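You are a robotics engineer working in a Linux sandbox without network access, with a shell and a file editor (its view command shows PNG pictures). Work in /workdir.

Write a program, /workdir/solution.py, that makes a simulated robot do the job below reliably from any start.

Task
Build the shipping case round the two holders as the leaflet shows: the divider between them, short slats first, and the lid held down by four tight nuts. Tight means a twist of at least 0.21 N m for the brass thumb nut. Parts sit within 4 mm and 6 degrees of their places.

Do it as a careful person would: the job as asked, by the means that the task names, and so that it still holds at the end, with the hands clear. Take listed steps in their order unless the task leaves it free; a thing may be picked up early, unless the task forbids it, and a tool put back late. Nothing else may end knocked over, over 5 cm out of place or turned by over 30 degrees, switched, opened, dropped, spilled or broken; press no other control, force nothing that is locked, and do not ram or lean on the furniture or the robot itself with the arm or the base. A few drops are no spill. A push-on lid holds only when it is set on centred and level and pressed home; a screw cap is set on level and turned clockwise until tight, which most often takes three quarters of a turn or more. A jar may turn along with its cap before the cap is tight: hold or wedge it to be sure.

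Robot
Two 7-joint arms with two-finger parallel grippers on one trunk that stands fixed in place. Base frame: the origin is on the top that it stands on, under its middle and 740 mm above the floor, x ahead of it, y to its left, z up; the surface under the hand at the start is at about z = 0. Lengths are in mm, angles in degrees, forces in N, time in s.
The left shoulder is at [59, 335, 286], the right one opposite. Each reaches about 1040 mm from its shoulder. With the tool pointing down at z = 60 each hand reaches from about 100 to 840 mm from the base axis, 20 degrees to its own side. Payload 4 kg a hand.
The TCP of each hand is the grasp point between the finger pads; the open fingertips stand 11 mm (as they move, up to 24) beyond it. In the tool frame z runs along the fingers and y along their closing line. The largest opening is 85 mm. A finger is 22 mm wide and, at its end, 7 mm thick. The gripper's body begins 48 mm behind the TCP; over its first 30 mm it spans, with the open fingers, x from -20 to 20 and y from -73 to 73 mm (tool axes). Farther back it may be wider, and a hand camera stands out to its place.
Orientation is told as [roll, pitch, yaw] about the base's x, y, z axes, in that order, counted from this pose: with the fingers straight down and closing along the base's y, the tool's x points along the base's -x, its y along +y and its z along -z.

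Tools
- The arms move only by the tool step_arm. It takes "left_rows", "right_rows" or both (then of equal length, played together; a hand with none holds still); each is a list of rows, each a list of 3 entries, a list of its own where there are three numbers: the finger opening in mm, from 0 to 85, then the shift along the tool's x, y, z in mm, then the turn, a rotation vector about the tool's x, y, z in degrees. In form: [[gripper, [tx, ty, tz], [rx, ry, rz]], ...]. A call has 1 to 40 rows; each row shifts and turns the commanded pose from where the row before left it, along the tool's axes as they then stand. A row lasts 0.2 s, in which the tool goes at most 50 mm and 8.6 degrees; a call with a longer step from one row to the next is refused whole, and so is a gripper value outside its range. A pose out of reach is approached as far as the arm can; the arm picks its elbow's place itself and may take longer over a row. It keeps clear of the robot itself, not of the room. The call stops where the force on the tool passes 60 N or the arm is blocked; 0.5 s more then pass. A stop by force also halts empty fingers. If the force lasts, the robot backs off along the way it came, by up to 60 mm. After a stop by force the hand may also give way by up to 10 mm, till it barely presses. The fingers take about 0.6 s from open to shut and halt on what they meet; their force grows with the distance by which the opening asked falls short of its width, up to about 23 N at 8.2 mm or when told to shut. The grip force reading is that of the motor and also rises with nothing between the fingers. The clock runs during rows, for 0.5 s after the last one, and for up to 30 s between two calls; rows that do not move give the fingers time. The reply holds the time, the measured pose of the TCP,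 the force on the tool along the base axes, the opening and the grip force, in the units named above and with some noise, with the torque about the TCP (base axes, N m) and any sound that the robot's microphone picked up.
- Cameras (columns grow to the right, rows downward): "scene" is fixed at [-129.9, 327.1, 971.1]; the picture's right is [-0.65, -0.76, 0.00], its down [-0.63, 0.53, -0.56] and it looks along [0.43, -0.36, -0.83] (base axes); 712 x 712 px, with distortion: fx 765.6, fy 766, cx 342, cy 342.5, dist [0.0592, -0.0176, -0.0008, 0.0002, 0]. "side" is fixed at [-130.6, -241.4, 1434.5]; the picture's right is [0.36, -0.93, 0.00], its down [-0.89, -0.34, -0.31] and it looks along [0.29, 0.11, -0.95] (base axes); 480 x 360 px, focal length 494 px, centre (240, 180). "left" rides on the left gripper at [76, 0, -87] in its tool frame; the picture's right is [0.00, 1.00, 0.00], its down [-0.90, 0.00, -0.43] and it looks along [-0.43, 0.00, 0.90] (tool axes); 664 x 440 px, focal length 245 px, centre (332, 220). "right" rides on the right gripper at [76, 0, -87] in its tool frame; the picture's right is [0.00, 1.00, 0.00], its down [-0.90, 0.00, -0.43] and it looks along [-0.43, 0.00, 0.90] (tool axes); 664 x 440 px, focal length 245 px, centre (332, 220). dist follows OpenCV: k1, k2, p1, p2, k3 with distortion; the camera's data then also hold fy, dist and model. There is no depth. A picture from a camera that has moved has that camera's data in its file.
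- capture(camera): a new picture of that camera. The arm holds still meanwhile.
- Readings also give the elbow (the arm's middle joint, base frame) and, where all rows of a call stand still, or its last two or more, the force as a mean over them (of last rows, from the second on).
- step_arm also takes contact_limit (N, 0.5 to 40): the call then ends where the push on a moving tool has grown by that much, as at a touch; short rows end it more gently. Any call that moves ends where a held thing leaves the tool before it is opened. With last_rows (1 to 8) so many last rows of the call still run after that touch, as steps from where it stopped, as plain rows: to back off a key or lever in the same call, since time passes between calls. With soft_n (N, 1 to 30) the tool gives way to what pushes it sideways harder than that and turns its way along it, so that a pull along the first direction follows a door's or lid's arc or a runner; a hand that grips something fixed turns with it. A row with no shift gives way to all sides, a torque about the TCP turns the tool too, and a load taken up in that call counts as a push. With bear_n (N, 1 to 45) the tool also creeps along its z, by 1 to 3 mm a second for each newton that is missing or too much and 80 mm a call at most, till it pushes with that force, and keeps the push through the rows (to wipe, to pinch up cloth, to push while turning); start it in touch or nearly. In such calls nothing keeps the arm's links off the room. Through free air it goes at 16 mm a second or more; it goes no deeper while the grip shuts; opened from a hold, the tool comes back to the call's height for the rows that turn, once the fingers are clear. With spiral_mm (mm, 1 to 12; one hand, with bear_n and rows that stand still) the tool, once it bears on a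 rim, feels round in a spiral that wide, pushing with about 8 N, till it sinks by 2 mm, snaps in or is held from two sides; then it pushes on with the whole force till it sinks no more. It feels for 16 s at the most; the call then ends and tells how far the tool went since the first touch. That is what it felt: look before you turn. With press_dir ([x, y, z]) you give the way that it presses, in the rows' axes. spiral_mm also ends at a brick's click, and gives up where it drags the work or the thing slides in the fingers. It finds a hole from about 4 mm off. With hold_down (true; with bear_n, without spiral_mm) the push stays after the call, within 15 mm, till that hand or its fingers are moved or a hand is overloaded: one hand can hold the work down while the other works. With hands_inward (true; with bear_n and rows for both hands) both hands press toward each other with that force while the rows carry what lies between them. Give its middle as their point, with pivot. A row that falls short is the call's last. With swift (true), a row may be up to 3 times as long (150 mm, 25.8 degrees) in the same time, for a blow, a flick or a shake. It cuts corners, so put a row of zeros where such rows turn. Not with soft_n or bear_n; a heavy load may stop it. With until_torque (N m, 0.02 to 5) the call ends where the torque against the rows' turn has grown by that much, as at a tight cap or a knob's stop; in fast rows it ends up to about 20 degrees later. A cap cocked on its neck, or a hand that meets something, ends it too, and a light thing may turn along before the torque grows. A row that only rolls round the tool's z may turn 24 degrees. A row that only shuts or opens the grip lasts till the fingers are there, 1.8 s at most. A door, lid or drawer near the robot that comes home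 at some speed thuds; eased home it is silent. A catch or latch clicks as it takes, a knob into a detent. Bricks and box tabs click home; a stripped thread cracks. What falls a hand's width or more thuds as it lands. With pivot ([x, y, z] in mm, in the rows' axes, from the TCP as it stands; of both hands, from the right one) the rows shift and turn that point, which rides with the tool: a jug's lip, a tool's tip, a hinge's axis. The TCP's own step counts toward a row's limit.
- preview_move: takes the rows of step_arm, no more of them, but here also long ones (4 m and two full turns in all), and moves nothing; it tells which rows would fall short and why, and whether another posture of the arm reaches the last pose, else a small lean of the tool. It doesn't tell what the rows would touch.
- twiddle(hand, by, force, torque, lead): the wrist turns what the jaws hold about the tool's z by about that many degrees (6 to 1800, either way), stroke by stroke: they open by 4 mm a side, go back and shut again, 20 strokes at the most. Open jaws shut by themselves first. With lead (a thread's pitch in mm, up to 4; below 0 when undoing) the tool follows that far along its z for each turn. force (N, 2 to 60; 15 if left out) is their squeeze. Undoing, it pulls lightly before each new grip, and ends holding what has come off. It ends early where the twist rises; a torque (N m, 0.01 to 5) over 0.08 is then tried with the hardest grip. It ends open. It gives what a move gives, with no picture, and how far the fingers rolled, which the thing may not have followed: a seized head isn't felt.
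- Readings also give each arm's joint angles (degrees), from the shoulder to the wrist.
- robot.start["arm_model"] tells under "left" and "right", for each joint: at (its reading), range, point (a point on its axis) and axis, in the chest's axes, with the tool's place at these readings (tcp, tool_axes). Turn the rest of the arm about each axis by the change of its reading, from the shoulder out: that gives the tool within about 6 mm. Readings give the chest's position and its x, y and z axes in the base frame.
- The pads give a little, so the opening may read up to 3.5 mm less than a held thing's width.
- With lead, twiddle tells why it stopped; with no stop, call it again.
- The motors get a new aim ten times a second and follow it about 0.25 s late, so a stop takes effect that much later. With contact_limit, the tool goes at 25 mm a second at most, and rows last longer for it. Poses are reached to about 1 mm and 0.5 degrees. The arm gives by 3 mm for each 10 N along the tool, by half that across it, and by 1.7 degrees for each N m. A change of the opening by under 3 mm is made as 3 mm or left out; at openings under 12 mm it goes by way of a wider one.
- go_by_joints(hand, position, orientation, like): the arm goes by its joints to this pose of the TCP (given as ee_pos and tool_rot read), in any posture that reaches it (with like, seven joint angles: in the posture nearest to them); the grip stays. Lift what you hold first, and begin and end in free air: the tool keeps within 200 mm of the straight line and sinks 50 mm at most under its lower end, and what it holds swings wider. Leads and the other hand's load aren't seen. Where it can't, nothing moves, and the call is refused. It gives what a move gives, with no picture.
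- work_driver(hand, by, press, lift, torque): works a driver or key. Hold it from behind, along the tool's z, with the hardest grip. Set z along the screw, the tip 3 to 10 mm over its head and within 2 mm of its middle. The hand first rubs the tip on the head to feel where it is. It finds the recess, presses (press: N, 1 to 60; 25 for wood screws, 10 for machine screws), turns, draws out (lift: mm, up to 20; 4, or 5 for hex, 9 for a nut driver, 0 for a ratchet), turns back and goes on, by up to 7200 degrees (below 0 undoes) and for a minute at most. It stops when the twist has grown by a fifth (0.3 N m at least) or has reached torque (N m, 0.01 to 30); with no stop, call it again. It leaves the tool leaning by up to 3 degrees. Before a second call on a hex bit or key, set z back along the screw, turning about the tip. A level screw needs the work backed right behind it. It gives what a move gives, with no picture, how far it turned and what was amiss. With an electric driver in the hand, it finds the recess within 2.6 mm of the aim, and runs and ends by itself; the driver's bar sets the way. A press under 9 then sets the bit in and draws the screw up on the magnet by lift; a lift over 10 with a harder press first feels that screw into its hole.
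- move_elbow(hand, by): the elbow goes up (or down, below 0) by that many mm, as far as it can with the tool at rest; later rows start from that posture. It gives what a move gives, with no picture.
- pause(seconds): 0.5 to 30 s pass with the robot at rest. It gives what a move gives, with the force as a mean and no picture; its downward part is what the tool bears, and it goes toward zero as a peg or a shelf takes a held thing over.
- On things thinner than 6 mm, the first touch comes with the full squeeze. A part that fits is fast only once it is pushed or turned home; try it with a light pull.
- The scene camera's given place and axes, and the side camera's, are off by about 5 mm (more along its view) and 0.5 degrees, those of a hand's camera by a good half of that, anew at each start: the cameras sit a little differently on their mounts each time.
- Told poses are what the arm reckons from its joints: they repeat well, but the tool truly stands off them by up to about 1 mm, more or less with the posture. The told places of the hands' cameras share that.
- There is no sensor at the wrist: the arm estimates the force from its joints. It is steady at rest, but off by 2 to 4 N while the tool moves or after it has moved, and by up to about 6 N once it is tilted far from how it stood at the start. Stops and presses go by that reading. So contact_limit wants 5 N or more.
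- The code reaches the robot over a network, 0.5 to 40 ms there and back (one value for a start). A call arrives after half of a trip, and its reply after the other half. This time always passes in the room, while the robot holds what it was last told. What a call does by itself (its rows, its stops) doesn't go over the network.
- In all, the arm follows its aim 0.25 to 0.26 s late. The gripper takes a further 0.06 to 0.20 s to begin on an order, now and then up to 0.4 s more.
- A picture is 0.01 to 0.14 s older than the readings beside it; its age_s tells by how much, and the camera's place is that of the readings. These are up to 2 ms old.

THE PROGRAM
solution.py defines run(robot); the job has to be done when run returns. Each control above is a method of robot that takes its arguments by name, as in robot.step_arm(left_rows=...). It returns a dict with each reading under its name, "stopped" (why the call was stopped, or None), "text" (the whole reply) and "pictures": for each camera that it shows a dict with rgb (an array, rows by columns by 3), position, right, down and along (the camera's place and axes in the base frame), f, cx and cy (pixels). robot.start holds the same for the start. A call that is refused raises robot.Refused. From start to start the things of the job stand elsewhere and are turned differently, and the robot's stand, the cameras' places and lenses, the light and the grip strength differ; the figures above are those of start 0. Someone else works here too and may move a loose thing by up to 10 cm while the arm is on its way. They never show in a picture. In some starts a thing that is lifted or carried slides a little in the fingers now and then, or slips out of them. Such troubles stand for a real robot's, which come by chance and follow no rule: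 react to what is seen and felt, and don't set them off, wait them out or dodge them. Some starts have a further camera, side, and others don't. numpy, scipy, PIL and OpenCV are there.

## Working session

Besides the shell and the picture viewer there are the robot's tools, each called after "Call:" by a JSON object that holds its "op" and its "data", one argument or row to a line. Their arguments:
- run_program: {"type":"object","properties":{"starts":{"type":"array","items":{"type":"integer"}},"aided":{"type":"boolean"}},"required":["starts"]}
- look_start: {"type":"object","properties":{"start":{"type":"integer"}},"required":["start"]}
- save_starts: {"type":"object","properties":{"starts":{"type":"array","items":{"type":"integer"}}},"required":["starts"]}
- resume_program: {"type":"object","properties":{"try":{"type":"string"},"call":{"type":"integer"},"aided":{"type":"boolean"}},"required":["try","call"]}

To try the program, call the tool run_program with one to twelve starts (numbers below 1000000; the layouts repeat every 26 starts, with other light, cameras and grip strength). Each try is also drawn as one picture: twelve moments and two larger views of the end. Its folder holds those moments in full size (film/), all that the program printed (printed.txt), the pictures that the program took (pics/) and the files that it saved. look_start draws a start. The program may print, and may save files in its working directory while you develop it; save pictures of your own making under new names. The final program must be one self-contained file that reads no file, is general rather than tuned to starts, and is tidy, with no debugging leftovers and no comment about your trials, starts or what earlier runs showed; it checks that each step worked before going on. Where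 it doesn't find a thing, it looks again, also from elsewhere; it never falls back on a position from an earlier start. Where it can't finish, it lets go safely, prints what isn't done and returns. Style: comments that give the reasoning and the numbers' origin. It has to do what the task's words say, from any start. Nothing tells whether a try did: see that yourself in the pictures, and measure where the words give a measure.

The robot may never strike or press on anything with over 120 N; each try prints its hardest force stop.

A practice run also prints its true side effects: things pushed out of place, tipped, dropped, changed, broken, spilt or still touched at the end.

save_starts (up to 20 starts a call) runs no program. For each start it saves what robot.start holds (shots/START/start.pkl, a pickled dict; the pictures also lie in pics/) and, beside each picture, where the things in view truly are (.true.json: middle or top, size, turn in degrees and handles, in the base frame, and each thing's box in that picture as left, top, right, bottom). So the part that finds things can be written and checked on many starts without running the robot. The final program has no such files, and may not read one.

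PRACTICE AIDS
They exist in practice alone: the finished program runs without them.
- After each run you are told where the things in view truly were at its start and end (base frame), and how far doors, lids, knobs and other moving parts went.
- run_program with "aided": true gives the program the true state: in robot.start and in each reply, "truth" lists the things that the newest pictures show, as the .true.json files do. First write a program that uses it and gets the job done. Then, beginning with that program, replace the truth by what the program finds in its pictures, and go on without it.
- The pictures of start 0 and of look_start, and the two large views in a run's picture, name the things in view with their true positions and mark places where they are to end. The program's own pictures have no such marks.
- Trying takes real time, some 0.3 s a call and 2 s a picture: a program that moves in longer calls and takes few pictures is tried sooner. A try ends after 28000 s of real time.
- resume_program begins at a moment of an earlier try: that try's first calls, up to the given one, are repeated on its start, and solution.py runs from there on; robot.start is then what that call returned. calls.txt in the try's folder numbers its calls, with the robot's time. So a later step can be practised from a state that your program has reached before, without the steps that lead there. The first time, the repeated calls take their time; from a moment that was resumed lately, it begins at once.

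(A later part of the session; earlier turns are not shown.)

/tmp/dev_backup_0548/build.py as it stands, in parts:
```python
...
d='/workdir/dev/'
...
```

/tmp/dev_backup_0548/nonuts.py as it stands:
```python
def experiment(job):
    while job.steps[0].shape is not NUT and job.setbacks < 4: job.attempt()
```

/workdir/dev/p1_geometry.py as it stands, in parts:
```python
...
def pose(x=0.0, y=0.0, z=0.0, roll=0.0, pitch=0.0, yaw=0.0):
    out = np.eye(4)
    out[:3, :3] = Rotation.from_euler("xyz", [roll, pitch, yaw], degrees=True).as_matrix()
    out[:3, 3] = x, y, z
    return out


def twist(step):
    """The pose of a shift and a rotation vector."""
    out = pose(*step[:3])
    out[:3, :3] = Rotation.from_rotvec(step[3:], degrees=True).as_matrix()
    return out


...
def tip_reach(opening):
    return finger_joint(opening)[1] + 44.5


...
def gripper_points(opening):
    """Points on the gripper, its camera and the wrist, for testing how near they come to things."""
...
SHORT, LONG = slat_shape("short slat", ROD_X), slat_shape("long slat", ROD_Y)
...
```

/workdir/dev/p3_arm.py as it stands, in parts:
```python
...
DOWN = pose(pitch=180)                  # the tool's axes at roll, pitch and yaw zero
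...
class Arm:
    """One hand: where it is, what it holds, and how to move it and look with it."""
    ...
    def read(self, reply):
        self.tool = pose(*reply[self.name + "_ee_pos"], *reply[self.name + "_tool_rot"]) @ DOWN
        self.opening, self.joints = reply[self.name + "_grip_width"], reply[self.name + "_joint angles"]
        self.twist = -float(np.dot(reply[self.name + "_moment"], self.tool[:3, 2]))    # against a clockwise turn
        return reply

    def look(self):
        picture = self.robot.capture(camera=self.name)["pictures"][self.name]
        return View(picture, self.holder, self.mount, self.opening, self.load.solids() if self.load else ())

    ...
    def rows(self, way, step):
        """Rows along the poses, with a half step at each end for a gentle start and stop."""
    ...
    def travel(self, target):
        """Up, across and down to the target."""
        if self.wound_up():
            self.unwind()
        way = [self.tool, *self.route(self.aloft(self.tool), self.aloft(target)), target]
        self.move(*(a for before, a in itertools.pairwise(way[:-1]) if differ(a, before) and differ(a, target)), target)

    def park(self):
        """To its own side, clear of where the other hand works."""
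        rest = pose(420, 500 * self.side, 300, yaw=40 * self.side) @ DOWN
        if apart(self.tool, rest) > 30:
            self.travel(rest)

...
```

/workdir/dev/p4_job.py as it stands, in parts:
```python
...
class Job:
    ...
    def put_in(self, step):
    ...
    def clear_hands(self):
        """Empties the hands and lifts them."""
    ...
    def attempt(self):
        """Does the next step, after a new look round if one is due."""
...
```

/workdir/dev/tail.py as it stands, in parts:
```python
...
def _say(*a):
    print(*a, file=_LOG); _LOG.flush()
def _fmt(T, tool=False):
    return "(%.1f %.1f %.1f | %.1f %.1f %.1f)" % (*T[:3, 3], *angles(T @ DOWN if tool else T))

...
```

View /workdir/tmp/a.jpg

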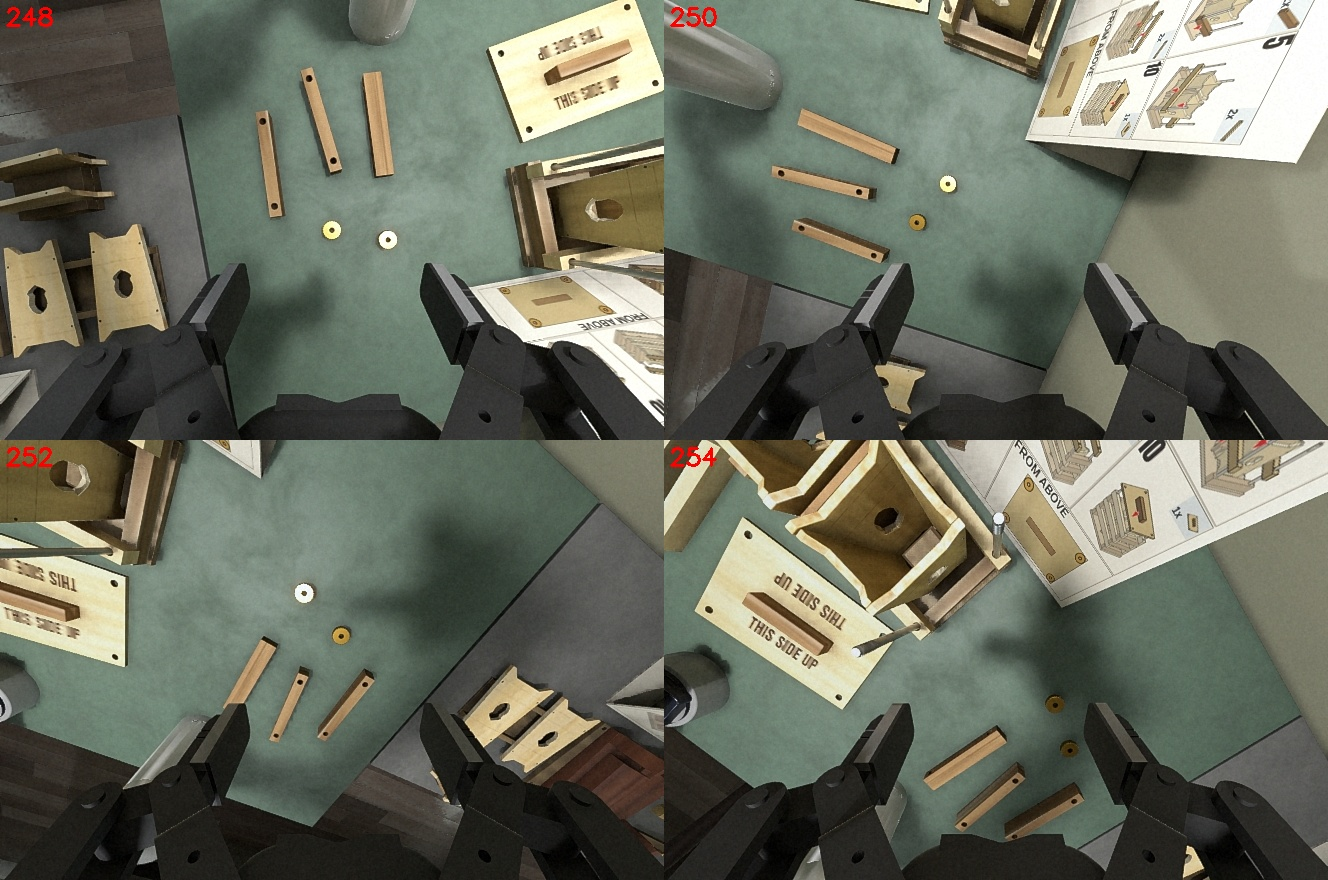

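```bash
cd /workdir && python3 dev/lab.py 20_10 v 308 310 312 314; W=230 dev/lg 20_10 "isn't where it was" 8 22 1 | grep -v "^#"; head -30 runs/020_start10/log.txt | grep -v "^#" | cut -c1-400
```

```text
   fit53 holder  [97] (404.8 -156.4 12.5 | -0.0 -0.2 -0.0) moved [0.3, 0.6, 0.5, 0.0, -0.3, -0.1] s0.91
== call 97 real 341s: put_in, 17 steps left, next short slat
   fit54 short slat  [99] (291.4 -272.3 -0.1 | 0.0 -0.0 0.3) moved [0.2, -0.5, -0.1, 0.0, -0.0, 0.1] s1.00
   fit55 short slat  [101] (293.5 -268.5 -0.1 | 0.0 0.0 1.0) moved [2.1, 3.7, -0.1, 0.0, 0.0, 0.7] s0.36
!! TROUBLE the short slat isn't where it was
== call 102 real 354s: survey, 17 steps left, next short slat
   case (404.2 -109.3 -0.4 | 0.0 0.1 0.1) s0.74
   detect lid 4.0s (188.1 -114.2 -0.1 | 0.1 0.0 99.0)s1.00
   detect long slat 2.8s (423.9 -263.6 -0.2 | 0.0 0.0 -178.8)s0.83
   detect short slat 1.3s (225.6 -394.0 -0.1 | -0.1 0.1 177.3)s1.00 (209.7 -437.9 -0.3 | 0.1 -0.0 2.6)s1.00 (240.4 -497.0 -0.0 | -0.2 0.0 176.0)s1.00 (255.3 -346.0 -0.1 | 0.0 -0.0 1.2)s1.00 (220.4 -563.0 -0.1 | -0.1 0.1 171.5)s0.9
== call 114 real 387s: put_in, 17 steps left, next short slat
   fit56 short slat  [116] (255.4 -346.0 -0.0 | -0.0 0.0 1.3) moved [0.1, -0.0, -0.0, -0.0, 0.0, 0.1] s1.00
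   fit57 short slat  [118] (255.7 -346.0 0.2 | -0.0 -0.1 1.1) moved [0.3, -0.0, 0.2, -0.0, -0.1, -0.2] s1.00
   fit58 short slat  [116, 118] (255.7 -346.0 0.1 | -0.0 -0.1 1.1) moved [0.0, -0.0, 0.1, -0.0, -0.1, 0.0] s1.00
   fit59 short slat  [120, 118] (255.7 -346.0 -0.0 | -0.0 -0.2 1.1) moved [0.1, 0.0, -0.0, -0.0, -0.2, -0.0] s0.98
== call 0 real 0s: survey, 20 steps left, next divider
   calibrate [ 1.49 -3.73 -1.09  0.24  0.07 -0.2 ] 59
   case (404.3 -109.5 -0.7 | -0.0 0.1 0.1) s0.77
   detect holder 12.5s (404.4 -350.1 -0.0 | -0.1 0.1 166.6)s0.91 (433.9 -459.9 0.1 | -0.1 -0.0 176.4)s0.89
   detect divider 2.3s
   detect lid 9.0s (188.2 -114.2 -0.1 | 0.1 -0.0 99.0)s1.00
   detect long slat 4.1s (296.2 -345.2 -0.2 | 0.0 0.0 1.2)s0.74
   detect short slat 5.4s (291.2 -271.8 -0.2 | -0.0 -0.0 0.2)s1.00 (225.5 -394.0 -0.1 | -0.0 -0.0 177.3)s1.00 (209.8 -437.9 -0.1 | 0.1 -0.1 2.5)s1.00 (220.3 -563.1 -0.2 | -0.1 0.0 171.4)s0.99 (240.4 -497.0 0.1 | -0.2 0.1 176.1)s0.99
== call 13 real 74s: survey, 20 steps left, next divider
   calibrate [ 3.95  1.55 -0.58 -0.08  0.2   0.  ] 64
   case (404.1 -110.3 -0.5 | -0.3 0.2 0.0) s0.67
   detect holder 6.5s
   detect divider 2.5s (432.2 94.8 5.7 | 0.0 -0.0 105.3)s0.91
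   detect lid 18.8s (188.5 -113.3 -0.3 | 0.1 -0.4 99.0)s0.99
   detect long slat 7.8s (256.1 126.3 -0.1 | 0.2 0.0 5.0)s1.00 (222.0 65.9 -0.1 | 0.3 0.0 1.1)s1.00 (299.1 173.5 -0.4 | -0.2 -0.1 -180.0)s1.00 (261.4 217.6 -0.3 | 0.1 0.0 1.0)s1.00 (289.1 270.1 -0.3 | -0.0 -0.1 173.5)s1.00 (248.2 351.1 -0.1 | 0.0 -0.0 170.4)s1.00
   detect short slat 3.0s
```

View /workdir/tmp/a.jpg

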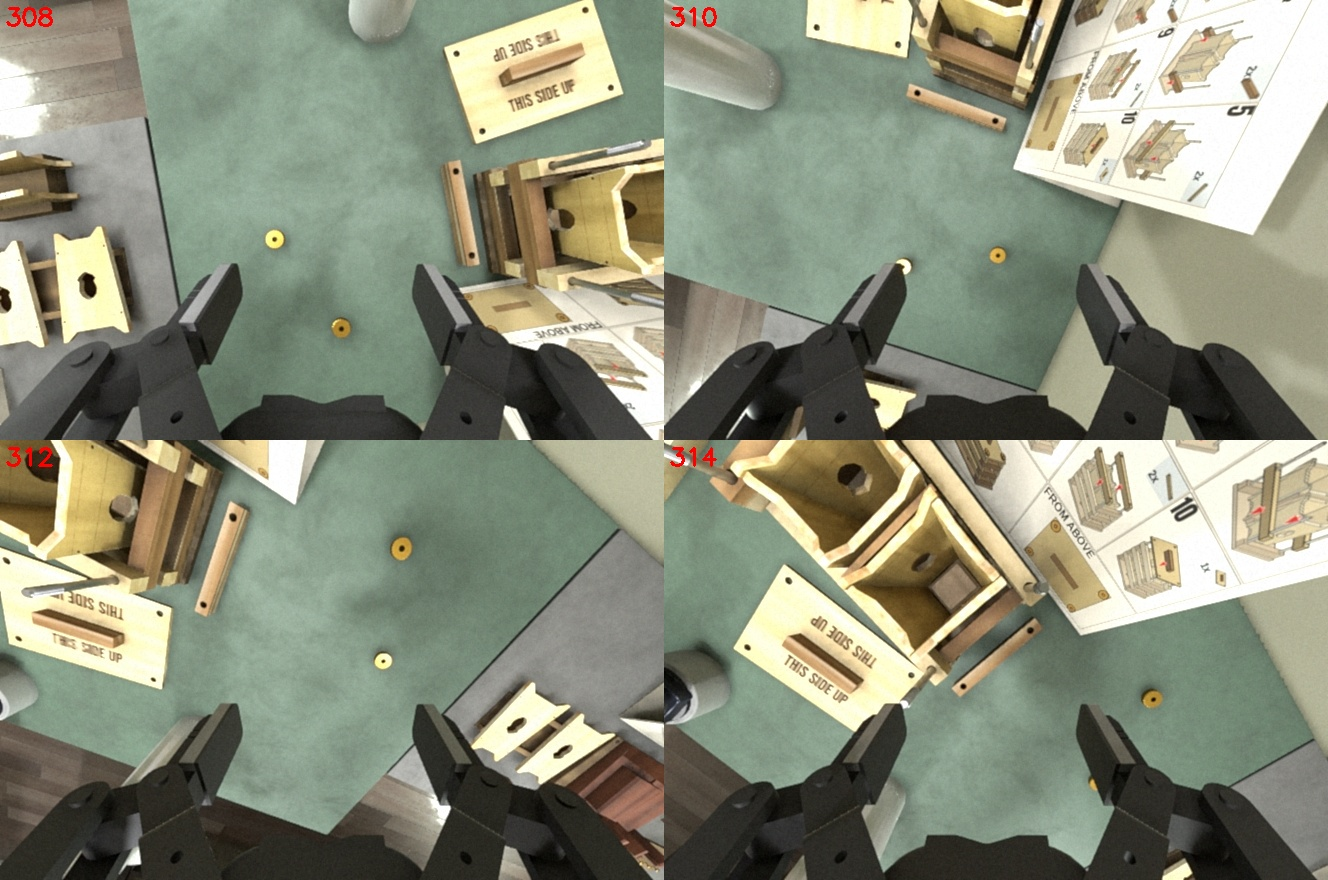

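```bash
cd /workdir && grep -n "^#24[4-7]" runs/020_start7/log.txt | cut -c1-400; grep -n "heard" runs/020_start7/log.txt | cut -c1-40,150-300 | head -20; grep -l "slipped\|left the tool" runs/*/log.txt runs/*/printed.txt; sed -n 240,250p runs/020_start7/calls.txt | cut -c1-200; ls runs | wc -l; ls runs | tr '\n' ' '
python3 - <<'E'
exec(open('dev/lab.py').read().split("if __name__")[0])
for o in (18,24,26,31,35,40,85):
    p=gripper_points(o)
    print(o,tip_reach(o).round(1),[(z,np.abs(p[(p[:,2]>z-10)&(p[:,2]<=z+10),1]).max().round(0)) for z in (10,-10,-30,-50,-70,-90,-130,-170)])
E
```

```text
380:#244 t364.7 r1.1 step_arm right {'right_rows': 1} [246.9, -399.2, 30.9] [-0.1, 19.6, 3.1] F [1.9, 1.1, -0.5] M [-0.13, 0.12, 0.04] w 17.9 g36 q [-52, 53, -58, 133, 56, 56, 132]  
381:#245 t366.7 r2.9 step_arm right {'right_rows': 7} [246.7, -400.1, 247.2] [-0.1, 19.5, 3.1] F [1.2, 1.5, -1.5] M [-0.11, 0.06, -0.06] w 0.0 g29 q [-78, 31, -92, 116, 25, 86, 157] stopped in row 7 (right hand): the held thing left the tool; the commanded pose is now the measured one ['heard: thud']
383:#246 t367.6 r0.9 step_arm right {'right_rows': 1} [246.8, -400.0, 247.1] [-0.1, 19.6, 3.1] F [1.1, 1.5, -1.6] M [-0.12, 0.05, -0.05] w 10.1 g0 q [-77, 31, -92, 116, 25, 86, 157]  
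385:#247 t369.2 r1.3 step_arm right {'right_rows': 5} [391.5, -462.1, 270.0] [0.0, 25.1, -10.2] F [0.1, 1.7, -2.3] M [-0.26, 0.07, 0.02] w 85.1 g0 q [-54, 45, -70, 82, 31, 105, 154]  
243:#151 t244.5 r1.3 step_arm right {'ri [56, 25, -2, 99, 24, 48, -73]  ['heard: thud']
338:#214 t322.9 r1.8 step_arm left {'lef [14, 27, -44, 105, 10, 39, 31]  ['heard: thud']
369:#235 t352.2 r2.2 step_arm right {'ri[88, 28, 37, 104, 10, 39, -63]  ['heard: thud']
381:#245 t366.7 r2.9 step_arm right {'ri[-78, 31, -92, 116, 25, 86, 157] stopped in row 7 (right hand): the held thing left the tool; the commanded pose is now the measured one ['heard: thud'
426:#278 t417.4 r1.9 step_arm right {'ri [-5, 22, -41, 107, 18, 56, -44]  ['heard: thud']
481:#311 t456.5 r1.9 step_arm left {'lef2, 36, -37, 86, 9, 50, 44]  ['heard: thud']
516:#334 t482.3 r1.5 step_arm left {'lef 27, -43, 106, 9, 38, 33]  ['heard: thud']
runs/017_start3/log.txt
runs/020_start7/log.txt
runs/006_start0/printed.txt
runs/017_start3/printed.txt
runs/020_start7/printed.txt
240 360.9 s step_arm
241 360.9 s capture
242 363.5 s step_arm
243 363.6 s capture
244 364.7 s step_arm
245 366.7 s step_arm
246 367.6 s step_arm
247 369.2 s step_arm
248 369.2 s capture
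249 371.6 s step_arm
250 371.7 s capture
34
003_start0 004_start0 005_start0 006_start0 007_start0 008_start0 009_start0 010_start0 011_start0 012_start0 013_start0 014_start0 015_start0 016_start0 017_start1 017_start2 017_start3 017_start4 017_start5 017_start6 018_start1 018_start8 019_start3 019_start6 019_start8 019_start9 020_start10 020_start11 020_start12 020_start13 020_start14 020_start15 020_start16 020_start7 18 24.4 [(10, np.float64(21.0)), (-10, np.float64(29.0)), (-30, np.float64(44.0)), (-50, np.float64(55.0)), (-70, np.float64(66.0)), (-90, np.float64(38.0)), (-130, np.float64(48.0)), (-170, np.float64(48.0))]
24 24.2 [(10, np.float64(24.0)), (-10, np.float64(32.0)), (-30, np.float64(47.0)), (-50, np.float64(57.0)), (-70, np.float64(67.0)), (-90, np.float64(38.0)), (-130, np.float64(48.0)), (-170, np.float64(48.0))]
26 24.0 [(10, np.float64(25.0)), (-10, np.float64(33.0)), (-30, np.float64(48.0)), (-50, np.float64(57.0)), (-70, np.float64(67.0)), (-90, np.float64(38.0)), (-130, np.float64(48.0)), (-170, np.float64(48.0))]
31 23.7 [(10, np.float64(26.0)), (-10, np.float64(36.0)), (-30, np.float64(50.0)), (-50, np.float64(59.0)), (-70, np.float64(68.0)), (-90, np.float64(38.0)), (-130, np.float64(48.0)), (-170, np.float64(48.0))]
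35 23.3 [(10, np.float64(28.0)), (-10, np.float64(38.0)), (-30, np.float64(52.0)), (-50, np.float64(60.0)), (-70, np.float64(68.0)), (-90, np.float64(38.0)), (-130, np.float64(48.0)), (-170, np.float64(48.0))]
40 22.7 [(10, np.float64(30.0)), (-10, np.float64(35.0)), (-30, np.float64(54.0)), (-50, np.float64(61.0)), (-70, np.float64(68.0)), (-90, np.float64(57.0)), (-130, np.float64(48.0)), (-170, np.float64(48.0))]
85 11.2 [(10, np.float64(50.0)), (-10, np.float64(54.0)), (-30, np.float64(76.0)), (-50, np.float64(74.0)), (-70, np.float64(71.0)), (-90, np.float64(69.0)), (-130, np.float64(48.0)), (-170, np.float64(48.0))]
```

```bash
cd /workdir && W=200 dev/lg 20_7 "SLID" 5 1 | grep -v "fit.* case" | cut -c1-170 | head -70
```

```text
   fit34 holder hand [71] (-32.1 26.0 136.5 | 176.4 13.2 -179.7) moved [-4.1, -0.0, 1.8, 0.1, 1.4, 0.0] s0.76
   misfit 0.71 [20.3 20.1 20.3 20.1]
#72 t142.2 right {4, cl12.0} [405.5, 22.8, 157.9] [4.0, 14.6, -178.7] F [0.4, 0.9, -3.1] w 7.6 g36 q [48, 31, -10, 98, 26, 50, -71] stopped in row 4 (right hand): the for
   fit35 holder hand [73] (-35.9 26.3 135.8 | 176.4 14.7 -179.8) moved [-0.1, 0.1, 0.4, 0.0, -0.0, 0.0] s0.70
   fit36 holder hand [73] (-37.6 26.4 133.0 | 176.4 15.7 -179.9) moved [2.3, 0.1, 2.7, 0.1, -1.0, 0.1] s0.85
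   SLID to (-37.6 26.4 133.0 | 176.4 15.7 -179.9) s0.85
   misfit 2.40 [22.1 22.1 23.2 23.2]
--
#100 t180.7 right {35, cl8} [402.6, 22.1, 190.0] [3.9, 15.9, -178.8] F [-0.3, -1.2, -2.9] w 7.6 g36 q [49, 27, -9, 96, 25, 53, -70]  
   fit63 holder hand [101] (-38.7 26.2 134.9 | 176.2 16.0 179.9) moved [0.2, 0.1, -0.2, -0.0, -0.0, -0.0] s0.69
   fit64 holder hand [101] (-39.5 26.2 134.6 | 176.3 16.3 179.9) moved [1.0, 0.1, -0.1, 0.0, -0.3, -0.1] s0.69
   fit77 holder hand [101] (-39.5 26.2 134.6 | 176.3 16.3 179.9) moved [1.0, 0.1, -0.1, 0.0, -0.3, -0.1] s0.69
   SLID to (-40.2 26.1 144.1 | 176.2 15.3 -179.7) s0.91
--
#206 t315.8 left {17} [391.8, 44.1, 317.4] [0.0, 20.0, 90.2] F [-0.2, -1.0, -1.6] w 17.9 g36 q [-12, 17, -52, 95, -3, 62, 53]  
#208 t317.2 left {4} [341.1, -56.5, 246.0] [0.0, 20.0, 90.1] F [0.3, -0.8, -1.3] w 17.9 g36 q [11, 23, -47, 101, 7, 46, 33]  
   fit167 long slat hand [209] (-7.5 -1.1 29.6 | 179.9 -20.1 0.1) moved [-1.5, 0.1, -0.9, -0.0, 0.2, 0.1] s0.80
   fit168 long slat hand [209] (-7.1 -1.0 32.6 | 179.9 -19.6 0.1) moved [-0.2, -0.0, -3.6, -0.0, -0.3, 0.1] s0.91
   SLID to (-7.1 -1.0 32.6 | 179.9 -19.6 0.1) s0.91
--
#294 t440.3 left {4} [465.8, -56.0, 247.6] [-0.1, 19.9, 90.0] F [-1.5, -0.8, -0.8] w 17.9 g36 q [11, 34, -39, 82, 8, 56, 44]  
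   fit213 long slat hand [295] (-7.1 -1.1 30.3 | -179.9 20.0 -179.9) moved [1.8, -0.2, -0.8, 0.0, -0.2, -0.1] s0.63
   fit214 long slat hand [295] (-6.3 -1.0 35.0 | -179.9 19.8 -179.9) moved [-0.6, -0.1, -5.0, 0.0, 0.0, -0.1] s0.96
   fit227 long slat hand [295] (-6.3 -1.0 35.0 | -179.9 19.8 -179.9) moved [-0.6, -0.1, -5.0, 0.0, 0.0, -0.1] s0.96
   SLID to (3.7 -0.9 38.4 | -179.9 19.8 -179.9) s1.00
--
#305 t450.6 left {4} [467.5, -44.8, 252.2] [-0.1, 20.1, 90.0] F [-0.5, -0.6, -1.5] w 17.9 g36 q [10, 33, -39, 83, 7, 56, 45]  
   fit252 long slat hand [306] (2.7 -0.9 38.8 | -179.9 19.9 -179.9) moved [0.1, 0.0, 0.0, 0.0, 0.0, -0.0] s0.59
   fit253 long slat hand [306] (2.7 -0.9 38.8 | -179.9 19.8 -179.9) moved [0.1, 0.0, 0.0, 0.0, 0.1, -0.0] s0.59
   fit266 long slat hand [306] (2.7 -0.9 38.8 | -179.9 19.8 -179.9) moved [0.1, 0.0, 0.0, 0.0, 0.1, -0.0] s0.59
   SLID to (-6.3 -0.9 36.0 | -179.9 19.6 -180.0) s0.98
--
#344 t495.8 right {1} [220.2, -446.9, 30.1] [0.0, 27.0, 6.2] F [0.9, 1.6, -1.6] w 17.9 g36 q [-62, 66, -69, 130, 61, 76, 133]  
#345 t497.9 right {7} [220.0, -445.8, 247.2] [0.0, 27.1, 6.2] F [0.6, -0.5, -2.5] w 17.9 g36 q [-77, 44, -96, 115, 32, 100, 151]  
== call 345 real 806s: insert, 9 steps left, next short slat
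   fit307 short slat hand [346] (-7.5 -0.2 29.7 | 180.0 27.0 179.9) moved [-0.3, -0.2, 0.1, 0.0, -0.0, 0.1] s0.78
   fit308 short slat hand [346] (-7.2 -0.0 31.7 | -180.0 29.2 -179.9) moved [-1.5, -0.0, -1.6, -0.0, -2.1, -0.1] s0.90
   SLID to (-7.2 -0.0 31.7 | -180.0 29.2 -179.9) s0.90
#347 t505.1 right {32} [346.1, -7.9, 263.0] [0.2, 29.6, -179.9] F [1.3, 0.5, -2.1] w 17.9 g36 q [96, 12, 34, 112, 27, 48, -79]  
--
#354 t509.8 right {1, cl8} [396.9, 43.1, 232.4] [0.2, 29.6, -179.9] F [0.1, -0.1, -1.8] w 17.9 g36 q [87, 23, 32, 103, 19, 43, -71]  
   misfit 0.27 [200.4 201.2]
#355 t512.0 right {8, cl8} [397.2, 43.0, 200.3] [-0.4, 29.1, 179.7] F [0.7, 0.2, -2.5] w 17.9 g36 q [86, 26, 31, 106, 19, 37, -72]  
   fit314 short slat hand [356] (-8.6 -0.3 31.1 | 180.0 29.1 179.9) moved [0.0, -0.4, 0.1, 0.0, 0.1, -0.2] s0.73
   fit315 short slat hand [356] (-8.8 -0.3 31.3 | 180.0 26.6 180.0) moved [0.1, -0.4, -0.2, 0.0, 2.6, -0.2] s0.90
   SLID to (-8.8 -0.3 31.3 | 180.0 26.6 180.0) s0.90
   misfit 0.89 [165.8 171.1]
```

```bash
cd /workdir && W=220 dev/lg 17_3 "left the tool\|slipped" 8 3 3 | cut -c1-260; grep -h "left the tool\|slipped" runs/006_start0/printed.txt | cut -c1-250 | head -3; W=220 dev/lg 20_7 "^#5[0-9] " 0 0 | head -5;  W=200 dev/lg 20_7 "SLID to (-40.2" 45 25 1 | grep -v "fit.* case" | cut -c1-190
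```

```text
#329 t465.1 right {1, cl8} [198.2, -460.2, 28.0] [-0.2, 33.7, 20.2] F [0.9, 0.4, 1.0] w 38.0 q [-55, 67, -64, 132, 62, 80, 139]  
#330 t466.2 right {1} [198.2, -460.1, 27.9] [-0.2, 33.7, 20.2] F [0.8, 0.4, 1.2] w 18.2 q [-55, 67, -64, 132, 62, 80, 139]  
#331 t468.2 right {7} [198.5, -458.8, 247.2] [-0.2, 33.7, 20.2] F [2.1, 0.3, 0.1] w 18.2 q [-72, 42, -93, 119, 34, 103, 161]  
== call 331 real 687s: insert, 8 steps left, next short slat
   fit168 short slat hand [332] (-9.9 0.4 28.1 | -180.0 33.8 -179.9) moved [-0.1, 0.4, -0.1, -0.0, -0.1, -0.1] s0.85
   fit169 short slat hand [332] (-9.6 0.5 30.0 | -179.9 35.7 -179.8) moved [-1.5, 0.5, -1.6, -0.0, -1.9, -0.2] s0.88
#333 t470.3 right {26} [175.0, -331.2, 231.2] [-7.0, 25.6, -12.8] F [6.3, -9.0, -0.8] w 44.6 q [-71, 25, -92, 126, 14, 81, 136] stopped in row 8 (right hand): the arm was blocked
!! TROUBLE the right hand didn't get where it was sent: stopped in row 8 (right hand): the arm was blocked
#334 t471.4 right {11} [176.1, -358.2, 252.8] [-5.5, 28.2, -7.4] F [0.3, 0.3, -1.1] w 0.0 q [-75, 29, -96, 123, 17, 89, 141] stopped in row 3 (right hand): the held thing left the tool
!! TROUBLE the short slat slipped out of the fingers
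Traceback (most recent call last):
  File "solution.py", line 1143, in attempt
    self.do_step(self.steps[0])
--
    arm.travel(shifted(tool, 35 * Z))
    ~~~~~~~~~~^^^^^^^^^^^^^^^^^^^^^^^
  File "solution.py", line 739, in travel
    self.move(*(self.aloft(tool) for tool in (self.tool, target) if self.lowest(tool) < TRAVEL_Z - 3), target)
    ~~~~~~~~~^^^^^^^^^^^^^^^^^^^^^^^^^^^^^^^^^^^^^^^^^^^^^^^^^^^^^^^^^^^^^^^^^^^^^^^^^^^^^^^^^^^^^^^^^^^^^^^^^
  File "solution.py", line 692, in move
    stopped = self.play(self.rows(targets, 47))
  File "solution.py", line 681, in play
    raise Trouble(f"the {name} slipped out of the fingers")
<run_path>.Trouble: the short slat slipped out of the fingers

== call 334 real 691s: end
left to [289.8 276.   38.1] [-0. 10.  3.] -> [293.8, 262.1, 27.8] [-1.6, 9.4, 3.0] F [0.0, 0.4, -0.6] M [0.03, 0.04, -0.05] w 17.9 22.9 stop stopped in row 1 (left hand): the held thing left the tool; the comman [] t 272.1 q [-0.6, 33.8, -15.5, 135.4
#51 t110.2 left {17} [420.0, 499.4, 301.3] [0.1, -0.6, 39.9] F [2.1, -0.4, -0.3] w 14.0 g0 q [-71, 26, -69, 92, 25, 79, 140]  
#52 t115.8 right {25} [411.8, -234.2, 235.9] [3.4, 15.2, 169.1] F [0.1, 2.2, -1.2] w 28.8 g0 q [21, 6, -4, 117, 16, 48, -46]  
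--
#54 t117.0 right {3} [412.4, -234.6, 182.8] [4.2, 14.7, 168.9] F [-0.6, 0.4, -0.3] w 28.8 g0 q [22, 11, -4, 122, 21, 39, -52]  
--
   fit39 holder hand [78] (-37.8 26.5 133.1 | 176.3 15.9 179.8) moved [0.3, 0.1, 0.1, -0.0, -0.1, 0.2] s0.77
   fit40 holder hand [78] (-39.4 26.5 132.5 | 176.3 16.5 179.9) moved [2.0, 0.0, 0.3, -0.0, -0.7, 0.1] s0.79
#79 t148.9 right {6} [254.1, -76.9, 366.3] [4.0, 15.8, -179.1] F [0.7, 0.5, -4.0] w 7.6 g36 q [51, -2, -16, 100, 16, 80, -69]  
#81 t150.7 right {6} [406.4, 22.3, 353.6] [3.6, 16.1, -179.2] F [0.6, -0.5, -2.8] w 7.6 g36 q [47, 20, -12, 76, 20, 79, -60]  
   fit42 holder hand [82] (-37.9 26.5 133.0 | 176.3 15.9 179.9) moved [0.1, -0.0, 0.1, 0.0, -0.0, -0.1] s0.81
   fit43 holder hand [82] (-39.5 26.4 132.4 | 176.4 16.6 180.0) moved [1.8, -0.1, 0.3, 0.0, -0.7, -0.2] s0.82
#83 t158.4 right {35, cl8} [404.0, 21.6, 187.3] [4.1, 16.1, -179.1] F [0.7, -0.3, -2.7] w 7.6 g36 q [49, 28, -9, 96, 25, 53, -71]  
   fit46 holder hand [84] (-38.0 26.5 133.1 | 176.3 16.0 179.9) moved [0.1, -0.0, -0.1, -0.0, -0.1, 0.0] s0.74
   fit47 holder hand [84] (-38.8 26.5 132.7 | 176.4 16.3 -180.0) moved [1.0, -0.0, 0.0, 0.0, -0.4, -0.1] s0.76
#85 t159.7 right {3, cl8} [405.5, 22.0, 181.0] [4.0, 16.1, -178.6] F [-1.6, -0.3, -3.1] w 7.6 g36 q [48, 28, -9, 97, 26, 52, -71]  
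#86 t160.5 right {1, cl8} [404.5, 23.0, 177.6] [4.0, 16.1, -178.9] F [0.1, -1.5, -2.8] w 7.6 g36 q [49, 29, -9, 97, 26, 51, -72]  
   misfit 0.64 [41.4 41.4 41.3 41.4]
#87 t162.5 right {8, cl8} [405.3, 23.0, 157.8] [3.9, 15.9, -179.0] F [0.4, 0.2, -2.6] w 7.6 g36 q [49, 30, -8, 99, 26, 49, -73] stopped in row 7 (right hand): the force on the tool changed b
   fit50 holder hand [88] (-37.9 26.3 133.3 | 176.4 15.9 -179.8) moved [-0.2, -0.2, -0.2, 0.0, 0.1, -0.3] s0.73
   fit51 holder hand [88] (-37.3 26.3 133.6 | 176.4 15.7 -179.9) moved [-0.8, -0.1, -0.3, 0.0, 0.3, -0.2] s0.73
   misfit 1.25 [21.3 21.2 21.3 21.3]
#89 t163.9 right {4, cl12.0} [405.1, 22.8, 157.7] [3.8, 16.1, -179.1] F [0.1, -0.2, -1.6] w 7.6 g36 q [49, 30, -8, 99, 26, 48, -73] stopped in row 4 (right hand): the force on the tool chang
   fit52 holder hand [90] (-37.8 26.3 133.4 | 176.4 15.9 -179.8) moved [-0.1, -0.0, -0.0, -0.0, 0.0, -0.0] s0.73
   fit53 holder hand [90] (-37.6 26.3 133.5 | 176.4 15.8 -179.8) moved [-0.3, -0.0, -0.1, -0.0, 0.1, -0.0] s0.71
   misfit 1.49 [21.2 21.1 21.1 21. ]
#91 t165.5 right {4, cl16} [404.7, 22.8, 157.6] [3.9, 16.1, -178.4] F [-0.3, -1.3, -2.3] w 7.6 g36 q [49, 30, -8, 99, 27, 48, -73] stopped in row 4 (right hand): the force on the tool change
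   fit54 holder hand [92] (-37.7 26.2 133.7 | 176.4 15.8 -179.7) moved [-0.1, -0.1, -0.3, -0.0, 0.1, -0.1] s0.78
   fit55 holder hand [92] (-37.3 26.3 133.9 | 176.4 15.7 -179.7) moved [-0.6, 0.0, -0.3, -0.0, 0.3, -0.0] s0.77
   misfit 1.20 [20.9 20.9 20.7 20.7]
#93 t167.4 right {6, cl16} [404.9, 22.1, 178.0] [4.0, 16.2, -178.4] F [-0.7, -1.3, -4.2] w 7.6 g36 q [49, 28, -9, 98, 26, 51, -71]  
#94 t168.9 right {5} [406.2, 22.7, 354.2] [4.1, 15.8, -178.2] F [-0.6, -1.1, -2.2] w 7.6 g37 q [47, 20, -11, 76, 19, 80, -59]  
== call 94 real 297s: insert, 19 steps left, next holder
   fit56 holder hand [95] (-38.4 26.0 134.8 | 176.3 15.9 -179.9) moved [0.3, -0.1, -1.3, -0.1, -0.0, 0.3] s0.75
   fit57 holder hand [95] (-39.1 26.3 134.8 | 176.3 16.1 -179.9) moved [1.0, 0.1, -1.5, -0.0, -0.3, 0.2] s0.71
#96 t171.0 right {6} [253.8, -77.1, 369.8] [4.2, 16.1, -178.7] F [0.4, 0.5, -2.5] w 7.6 g36 q [52, -2, -15, 99, 16, 80, -69]  
#98 t173.0 right {6} [406.2, 22.7, 355.2] [3.9, 15.9, -178.8] F [-1.0, -0.3, -2.5] w 7.6 g35 q [47, 20, -12, 76, 20, 80, -60]  
   fit59 holder hand [99] (-38.5 26.1 134.8 | 176.2 15.9 179.9) moved [0.1, 0.1, -0.0, 0.0, -0.1, 0.1] s0.71
   fit60 holder hand [99] (-39.7 26.1 134.3 | 176.3 16.4 180.0) moved [1.4, 0.1, 0.1, 0.0, -0.5, 0.1] s0.71
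#100 t180.7 right {35, cl8} [402.6, 22.1, 190.0] [3.9, 15.9, -178.8] F [-0.3, -1.2, -2.9] w 7.6 g36 q [49, 27, -9, 96, 25, 53, -70]  
   fit63 holder hand [101] (-38.7 26.2 134.9 | 176.2 16.0 179.9) moved [0.2, 0.1, -0.2, -0.0, -0.0, -0.0] s0.69
   fit64 holder hand [101] (-39.5 26.2 134.6 | 176.3 16.3 179.9) moved [1.0, 0.1, -0.1, 0.0, -0.3, -0.1] s0.69
   fit77 holder hand [101] (-39.5 26.2 134.6 | 176.3 16.3 179.9) moved [1.0, 0.1, -0.1, 0.0, -0.3, -0.1] s0.69
   SLID to (-40.2 26.1 144.1 | 176.2 15.3 -179.7) s0.91
#102 t182.0 right {1, cl8} [406.1, 23.8, 192.4] [4.2, 15.1, -178.7] F [-0.3, -0.6, -4.3] w 7.6 g36 q [48, 28, -10, 95, 24, 55, -69]  
#103 t182.8 right {1, cl8} [406.2, 24.5, 188.4] [4.1, 15.2, -178.2] F [-0.4, -0.8, -2.9] w 7.6 g36 q [48, 28, -10, 95, 24, 54, -69]  
   misfit 1.29 [40.9 40.9 41.  40.9]
#104 t183.5 right {1, cl8} [406.2, 23.0, 186.8] [4.0, 15.2, -178.7] F [-0.2, 0.4, -3.1] w 7.6 g36 q [48, 28, -9, 96, 24, 53, -69]  
   misfit 0.37 [39.3 39.2 39.3 39.2]
#105 t185.9 right {8, cl8} [405.2, 23.8, 160.3] [3.9, 15.3, -178.7] F [-0.2, 1.3, -0.1] w 7.6 g36 q [49, 30, -8, 98, 25, 49, -72] stopped in row 8 (right hand): the force on the tool changed
   fit97 holder hand [106] (-40.0 26.0 143.6 | 176.3 15.2 -179.7) moved [-0.0, -0.2, 0.6, 0.1, 0.0, 0.1] s0.88
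   fit98 holder hand [106] (-39.6 25.8 143.5 | 176.3 15.1 -179.8) moved [-0.4, -0.3, 0.7, 0.1, 0.1, 0.1] s0.89
   misfit 1.19 [13.4 13.3 13.3 13.2]
#107 t187.5 right {1} [405.1, 23.6, 160.2] [4.0, 15.3, -178.7] F [0.0, 0.9, -0.6] w 16.0 g0 q [49, 30, -8, 98, 25, 49, -72]  
#108 t188.8 right {3} [405.8, 23.7, 244.7] [3.9, 15.3, -178.7] F [-0.5, 0.1, -1.5] w 15.7 g0 q [48, 24, -10, 90, 22, 62, -65]  
   fit99 holder  [109] (405.3 -13.7 12.1 | 0.1 -0.2 0.3) moved [-0.1, -0.8, 0.1, 0.3, -0.1, 0.3] s0.94
== call 109 real 332s: put_in, 18 steps left, next holder
#110 t193.5 right {20} [502.5, -428.2, 244.1] [3.9, -0.8, -24.8] F [-0.3, -0.2, -2.4] w 27.7 g0 q [-54, 36, -65, 90, 31, 73, 140]  
   fit100 holder  [111] (516.4 -396.2 1.1 | -0.1 0.0 154.9) moved [0.6, 0.8, 1.1, -0.1, 0.0, -0.2] s0.98
#112 t194.8 right {3} [501.3, -428.0, 182.6] [3.7, 0.5, -24.9] F [0.2, 1.6, -0.3] w 27.7 g0 q [-52, 41, -61, 95, 35, 65, 137]  
   fit101 holder  [113] (516.6 -395.8 1.6 | -0.0 0.1 155.1) moved [-0.1, -0.7, 1.6, -0.0, 0.1, 0.2] s0.94
   fit102 holder  [111, 113] (516.6 -395.9 1.2 | -0.1 0.1 154.8) moved [-0.2, 0.1, 1.2, -0.1, 0.1, -0.3] s0.80
#114 t197.4 right {10, cl8} [501.2, -428.4, 141.2] [4.0, 0.0, -25.5] F [0.6, 0.1, 0.1] w 27.7 g0 q [-51, 43, -58, 99, 38, 59, 134]  
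   fit103 holder  [115, 113] (516.7 -396.0 1.5 | -0.0 0.2 155.1) moved [-0.3, -0.2, 1.5, -0.0, 0.2, 0.3] s0.90
#116 t198.7 right {1} [501.0, -428.2, 142.1] [4.0, -0.5, -25.5] F [-0.3, -0.2, -0.3] w 7.6 g36 q [-51, 43, -58, 100, 38, 58, 134]  
#117 t200.6 right {7} [501.4, -428.1, 357.3] [4.1, -0.4, -25.5] F [1.1, 1.0, -1.9] w 7.6 g36 q [-53, 31, -67, 74, 26, 90, 145]  
== call 117 real 348s: insert, 18 steps left, next holder
```

```bash
cd /workdir && cat dev/build.py; cat dev/nonuts.py; cat > dev/dropper.py <<'E'
# practice only: lets go of the load at a chosen row of a carry, as a slip would
_rng = np.random.default_rng(0); _drop = dict(rows=None, n=0)
def DROP(shape, n): return None
_pick = Job.pick
def _pick2(self, arm, part, *a):
    _drop["n"] += 1; _drop["rows"] = DROP(part.shape, _drop["n"])
    if _drop["rows"] is not None: _say("~~ will drop", part.shape.name, "after rows", _drop["rows"])
    return _pick(self, arm, part, *a)
Job.pick = _pick2
_send = Arm.send
def _send2(self, rows, **options):
    k = _drop["rows"]
    if self.load is None or k is None or len(rows) > 38: return _send(self, rows, **options)
    if k >= len(rows):
        _drop["rows"] -= len(rows); return _send(self, rows, **options)
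    _drop["rows"] = None; w = self.load.shape.width + 7
    _say("~~ dropping near", _fmt(functools.reduce(np.matmul, (twist(np.r_[s, t]) for _, s, t in rows[:k + 1]), self.tool), True))
    self.read(self.robot.step_arm(**{self.name + "_rows": rows[:k] + [[w, *r[1:]] for r in rows[k:k + 3]] + [[w, [0, 0, 0], [0, 0, 0]]]}))
    return _send(self, [[0.0, [0, 0, 0], [0, 0, 0]]])
Arm.send = _send2
def _seed(job):
    global _rng
    _rng = np.random.default_rng(int(abs(job.arms[0].robot.start["right_ee_pos"][0]) * 1000 + abs(job.arms[0].robot.start["left_ee_pos"][1]) * 10))
E
cat dev/dropper.py > dev/e3.py; cat >> dev/e3.py <<'E'
def DROP(shape, n): return int(_rng.integers(8, 40)) if shape in (SHORT, LONG) else None
def experiment(job):
    _seed(job)
    while len(job.steps) > 17 and job.setbacks < 3: job.attempt()
    for k in range(5):
        step = job.steps[2 * (k % 2) + int(_rng.integers(2))]
        try: job.put_in(step); _say("~~ went in")
        except Trouble: pass
        job.clear_hands(); job.let_go = None
        job.busy.travel(pose(360, job.case.pose[1, 3], 400, 0, -15, 0) @ DOWN); job.busy.look()
        job.busy.park()
        im = job.arms[0].robot.capture(camera="scene")["pictures"]["scene"]["rgb"]; cv2.imwrite("drop%d.jpg" % k, np.asarray(im)[..., ::-1])
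E
python3 dev/build.py debug exp=e3.py
```

```text
"""build.py [final | debug [RUN CALL] [exp=FILE]]"""
import sys, pickle, base64, glob
d='/workdir/dev/'
src=''.join(open(d+f).read() for f in ('p1_geometry.py','p2_vision.py','p3_arm.py','p4_job.py'))
args=[a for a in sys.argv[1:] if '=' not in a]; opts=dict(a.split('=') for a in sys.argv[1:] if '=' in a)
if args and args[0]=='debug':
    tail=open(d+'tail.py').read()
    if len(args)>2:
        S=pickle.load(open(glob.glob('/workdir/runs/%03d_start%s/log.pkl'%(int(args[1].partition('_')[0]),args[1].partition('_')[2] or '*'))[0],'rb'))['states']; n=int(args[2])
        tail=tail.replace('_RESUME = None','_RESUME = %r'%base64.b64encode(pickle.dumps((n,S[n]))))
    if 'exp' in opts: tail=tail.replace('#EXPERIMENT',open(d+opts['exp']).read())
    src+=tail
open('/workdir/solution.py','w').write(src)
compile(src,'solution.py','exec'); print(len(src.split('\n')),'lines')
def experiment(job):
    job.steps = [s for s in job.steps if s.shape]
    job.run()
1489 lines
```

Call:
{"op": "run_program", "data": {
  "starts": [0,1,2,4]
}}

```text
start 0: the program ran to its end; ended at 446 s after 268 calls; force stops 0; side effects: none; picture: runs/021_start0/film.png
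truly, at the start (base frame, mm): case floor middle [405.0, -110.0, 99.0], turned -90.0 degrees; short slat middle [205.0, -292.0, 14.0], turned -1.0 degrees; short slat middle [253.0, -347.0, 14.0], turned -5.0 degrees; long slat middle [268.0, 67.0, 14.0], turned 3.0 degrees; long slat middle [286.0, 114.0, 14.0], turned 4.0 degrees; short slat middle [203.0, -402.0, 14.0], turned 2.0 degrees; short slat middle [236.0, -457.0, 14.0], turned 0.0 degrees; long slat middle [287.0, 173.0, 14.0], turned 3.0 degrees; long slat middle [267.0, 223.0, 14.0], turned -5.0 degrees; short slat middle [251.0, -497.0, 14.0], turned -3.0 degrees; short slat middle [219.0, -556.0, 14.0], turned 4.0 degrees; long slat middle [286.0, 276.0, 14.0], turned 3.0 degrees; long slat middle [319.0, 362.0, 14.0], turned 21.0 degrees; waxed holder middle [407.0, -343.0, 79.0], turned -84.0 degrees; waxed holder middle [484.0, -476.0, 79.0], turned -85.0 degrees; card divider middle [467.0, 181.0, 76.0], turned -104.0 degrees
truly, at the end (base frame, mm): case floor middle [405.0, -110.0, 99.0], turned -90.0 degrees; short slat middle [335.0, -246.0, 14.0], turned 1.0 degrees; short slat middle [527.0, -19.0, 75.0], turned 178.0 degrees; long slat middle [268.0, 67.0, 14.0], turned 3.0 degrees; long slat middle [286.0, 114.0, 14.0], turned 4.0 degrees; short slat middle [351.0, -414.0, 9.0], turned -7.0 degrees; short slat middle [405.0, -213.0, 48.0], turned 1.0 degrees; long slat middle [287.0, 173.0, 14.0], turned 3.0 degrees; long slat middle [267.0, 223.0, 14.0], turned -5.0 degrees; short slat middle [367.0, -666.0, 9.0], turned 3.0 degrees; short slat middle [272.0, -127.0, 34.0], turned 180.0 degrees; long slat middle [404.0, 11.0, 113.0], turned 89.0 degrees; long slat middle [466.0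, -109.0, 26.0], turned 90.0 degrees; waxed holder middle [404.0, -64.0, 91.0], turned -89.0 degrees; waxed holder middle [405.0, -157.0, 91.0], turned -90.0 degrees; card divider middle [405.0, -110.0, 82.0], turned 180.0 degrees
Looking again: the short slat slipped out of the fingers.
Looking again: the short slat slipped out of the fingers.
Looking again: the short slat slipped out of the fingers.
end: real 594 s, robot 446 s, 268 calls, 21 steps left

start 1: the program ran to its end; ended at 447 s after 264 calls; force stops 0; side effects: none; picture: runs/021_start1/film.png
truly, at the start (base frame, mm): case floor middle [398.0, 6.0, 99.0], turned -87.0 degrees; short slat middle [204.0, -176.0, 14.0], turned -19.0 degrees; short slat middle [248.0, -253.0, 14.0], turned 1.0 degrees; long slat middle [225.0, 176.0, 14.0], turned -2.0 degrees; long slat middle [275.0, 230.0, 14.0], turned -3.0 degrees; short slat middle [238.0, -294.0, 14.0], turned 4.0 degrees; short slat middle [218.0, -345.0, 14.0], turned -1.0 degrees; long slat middle [306.0, 272.0, 14.0], turned -1.0 degrees; long slat middle [272.0, 323.0, 14.0], turned 0.0 degrees; short slat middle [213.0, -386.0, 14.0], turned 0.0 degrees; short slat middle [197.0, -449.0, 14.0], turned -13.0 degrees; long slat middle [282.0, 372.0, 14.0], turned 0.0 degrees; long slat middle [204.0, 421.0, 14.0], turned 5.0 degrees; waxed holder middle [407.0, -243.0, 79.0], turned -76.0 degrees; waxed holder middle [532.0, -362.0, 79.0], turned -93.0 degrees; card divider middle [468.0, 262.0, 76.0], turned -87.0 degrees
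truly, at the end (base frame, mm): 
Looking again: the short slat slipped out of the fingers.
Looking again: the short slat slipped out of the fingers.
Looking again: the short slat slipped out of the fingers.
end: real 620 s, robot 447 s, 264 calls, 21 steps left

start 2: the program ran to its end; ended at 291 s after 138 calls; force stops 0; side effects: none; picture: runs/021_start2/film.png
truly, at the start (base frame, mm): case floor middle [405.0, 90.0, 99.0], turned -90.0 degrees; short slat middle [210.0, -51.0, 14.0], turned -7.0 degrees; short slat middle [238.0, -124.0, 14.0], turned 22.0 degrees; long slat middle [264.0, 288.0, 14.0], turned 1.0 degrees; long slat middle [299.0, 331.0, 14.0], turned -3.0 degrees; short slat middle [252.0, -193.0, 14.0], turned 0.0 degrees; short slat middle [182.0, -244.0, 14.0], turned -2.0 degrees; long slat middle [305.0, 375.0, 14.0], turned 0.0 degrees; long slat middle [287.0, 416.0, 14.0], turned -1.0 degrees; short slat middle [241.0, -295.0, 14.0], turned -2.0 degrees; short slat middle [264.0, -373.0, 14.0], turned -17.0 degrees; long slat middle [300.0, 476.0, 14.0], turned 5.0 degrees; long slat middle [258.0, 551.0, 14.0], turned -3.0 degrees; waxed holder middle [430.0, -144.0, 79.0], turned -94.0 degrees; waxed holder middle [442.0, -270.0, 79.0], turned -99.0 degrees; card divider middle [456.0, 351.0, 76.0], turned -90.0 degrees
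truly, at the end (base frame, mm): case floor middle [405.0, 90.0, 99.0], turned -90.0 degrees; short slat middle [210.0, -51.0, 14.0], turned -7.0 degrees; short slat middle [238.0, -124.0, 14.0], turned 22.0 degrees; long slat middle [264.0, 288.0, 14.0], turned 1.0 degrees; long slat middle [299.0, 331.0, 14.0], turned -3.0 degrees; short slat middle [252.0, -193.0, 14.0], turned 0.0 degrees; short slat middle [182.0, -244.0, 14.0], turned -2.0 degrees; long slat middle [305.0, 375.0, 14.0], turned 0.0 degrees; long slat middle [287.0, 416.0, 14.0], turned -1.0 degrees; short slat middle [241.0, -295.0, 14.0], turned -2.0 degrees; short slat middle [264.0, -373.0, 14.0], turned -17.0 degrees; long slat middle [300.0, 476.0, 14.0], turned 5.0 degrees; long slat middle [258.0, 551.0, 14.0], turned -3.0 degrees; waxed holder middle [432.0, -143.0, 79.0], turned -94.0 degrees; waxed holder middle [404.0, 43.0, 91.0], turned -90.0 degrees; card divider middle [385.0, 352.0, 30.0], turned -90.0 degrees
Looking again: the divider slipped out of the fingers.
Looking again: no divider can be had.
Looking again: no divider can be had.
end: real 407 s, robot 291 s, 138 calls, 24 steps left

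start 4: the program ran to its end; ended at 427 s after 255 calls; force stops 0; side effects: none; picture: runs/021_start4/film.png
truly, at the start (base frame, mm): case floor middle [405.0, -60.0, 99.0], turned -90.0 degrees; short slat middle [241.0, -255.0, 14.0], turned 3.0 degrees; short slat middle [206.0, -301.0, 14.0], turned 2.0 degrees; long slat middle [263.0, 86.0, 14.0], turned -1.0 degrees; long slat middle [297.0, 155.0, 14.0], turned -12.0 degrees; short slat middle [207.0, -345.0, 14.0], turned 4.0 degrees; short slat middle [252.0, -392.0, 14.0], turned 0.0 degrees; long slat middle [300.0, 223.0, 14.0], turned 0.0 degrees; long slat middle [239.0, 276.0, 14.0], turned -2.0 degrees; short slat middle [236.0, -429.0, 14.0], turned 3.0 degrees; short slat middle [194.0, -496.0, 14.0], turned -12.0 degrees; long slat middle [272.0, 328.0, 14.0], turned -1.0 degrees; long slat middle [330.0, 406.0, 14.0], turned -5.0 degrees; waxed holder middle [408.0, -236.0, 79.0], turned -88.0 degrees; waxed holder middle [401.0, -405.0, 79.0], turned -105.0 degrees; card divider middle [515.0, 220.0, 76.0], turned -65.0 degrees
truly, at the end (base frame, mm): case floor middle [405.0, -60.0, 99.0], turned -90.0 degrees; short slat middle [344.0, 8.0, 88.0], turned 83.0 degrees; short slat middle [238.0, 49.0, 19.0], turned -175.0 degrees; long slat middle [251.0, 81.0, 14.0], turned -4.0 degrees; long slat middle [576.0, 240.0, 26.0], turned -139.0 degrees; short slat middle [427.0, 86.0, 22.0], turned -140.0 degrees; short slat middle [405.0, -162.0, 26.0], turned 0.0 degrees; long slat middle [327.0, 279.0, 9.0], turned 3.0 degrees; long slat middle [228.0, 300.0, 14.0], turned 5.0 degrees; short slat middle [236.0, -428.0, 14.0], turned 3.0 degrees; short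 slat middle [316.0, -469.0, 9.0], turned -9.0 degrees; long slat middle [272.0, 330.0, 14.0], turned 0.0 degrees; long slat middle [330.0, 406.0, 14.0], turned -5.0 degrees; waxed holder middle [406.0, -13.0, 91.0], turned -92.0 degrees; waxed holder middle [405.0, -107.0, 91.0], turned -90.0 degrees; card divider middle [405.0, -60.0, 82.0], turned 0.0 degrees
Looking again: the short slat slipped out of the fingers.
Looking again: the short slat slipped out of the fingers.
Looking again: the short slat slipped out of the fingers.
end: real 592 s, robot 427 s, 255 calls, 21 steps left
```

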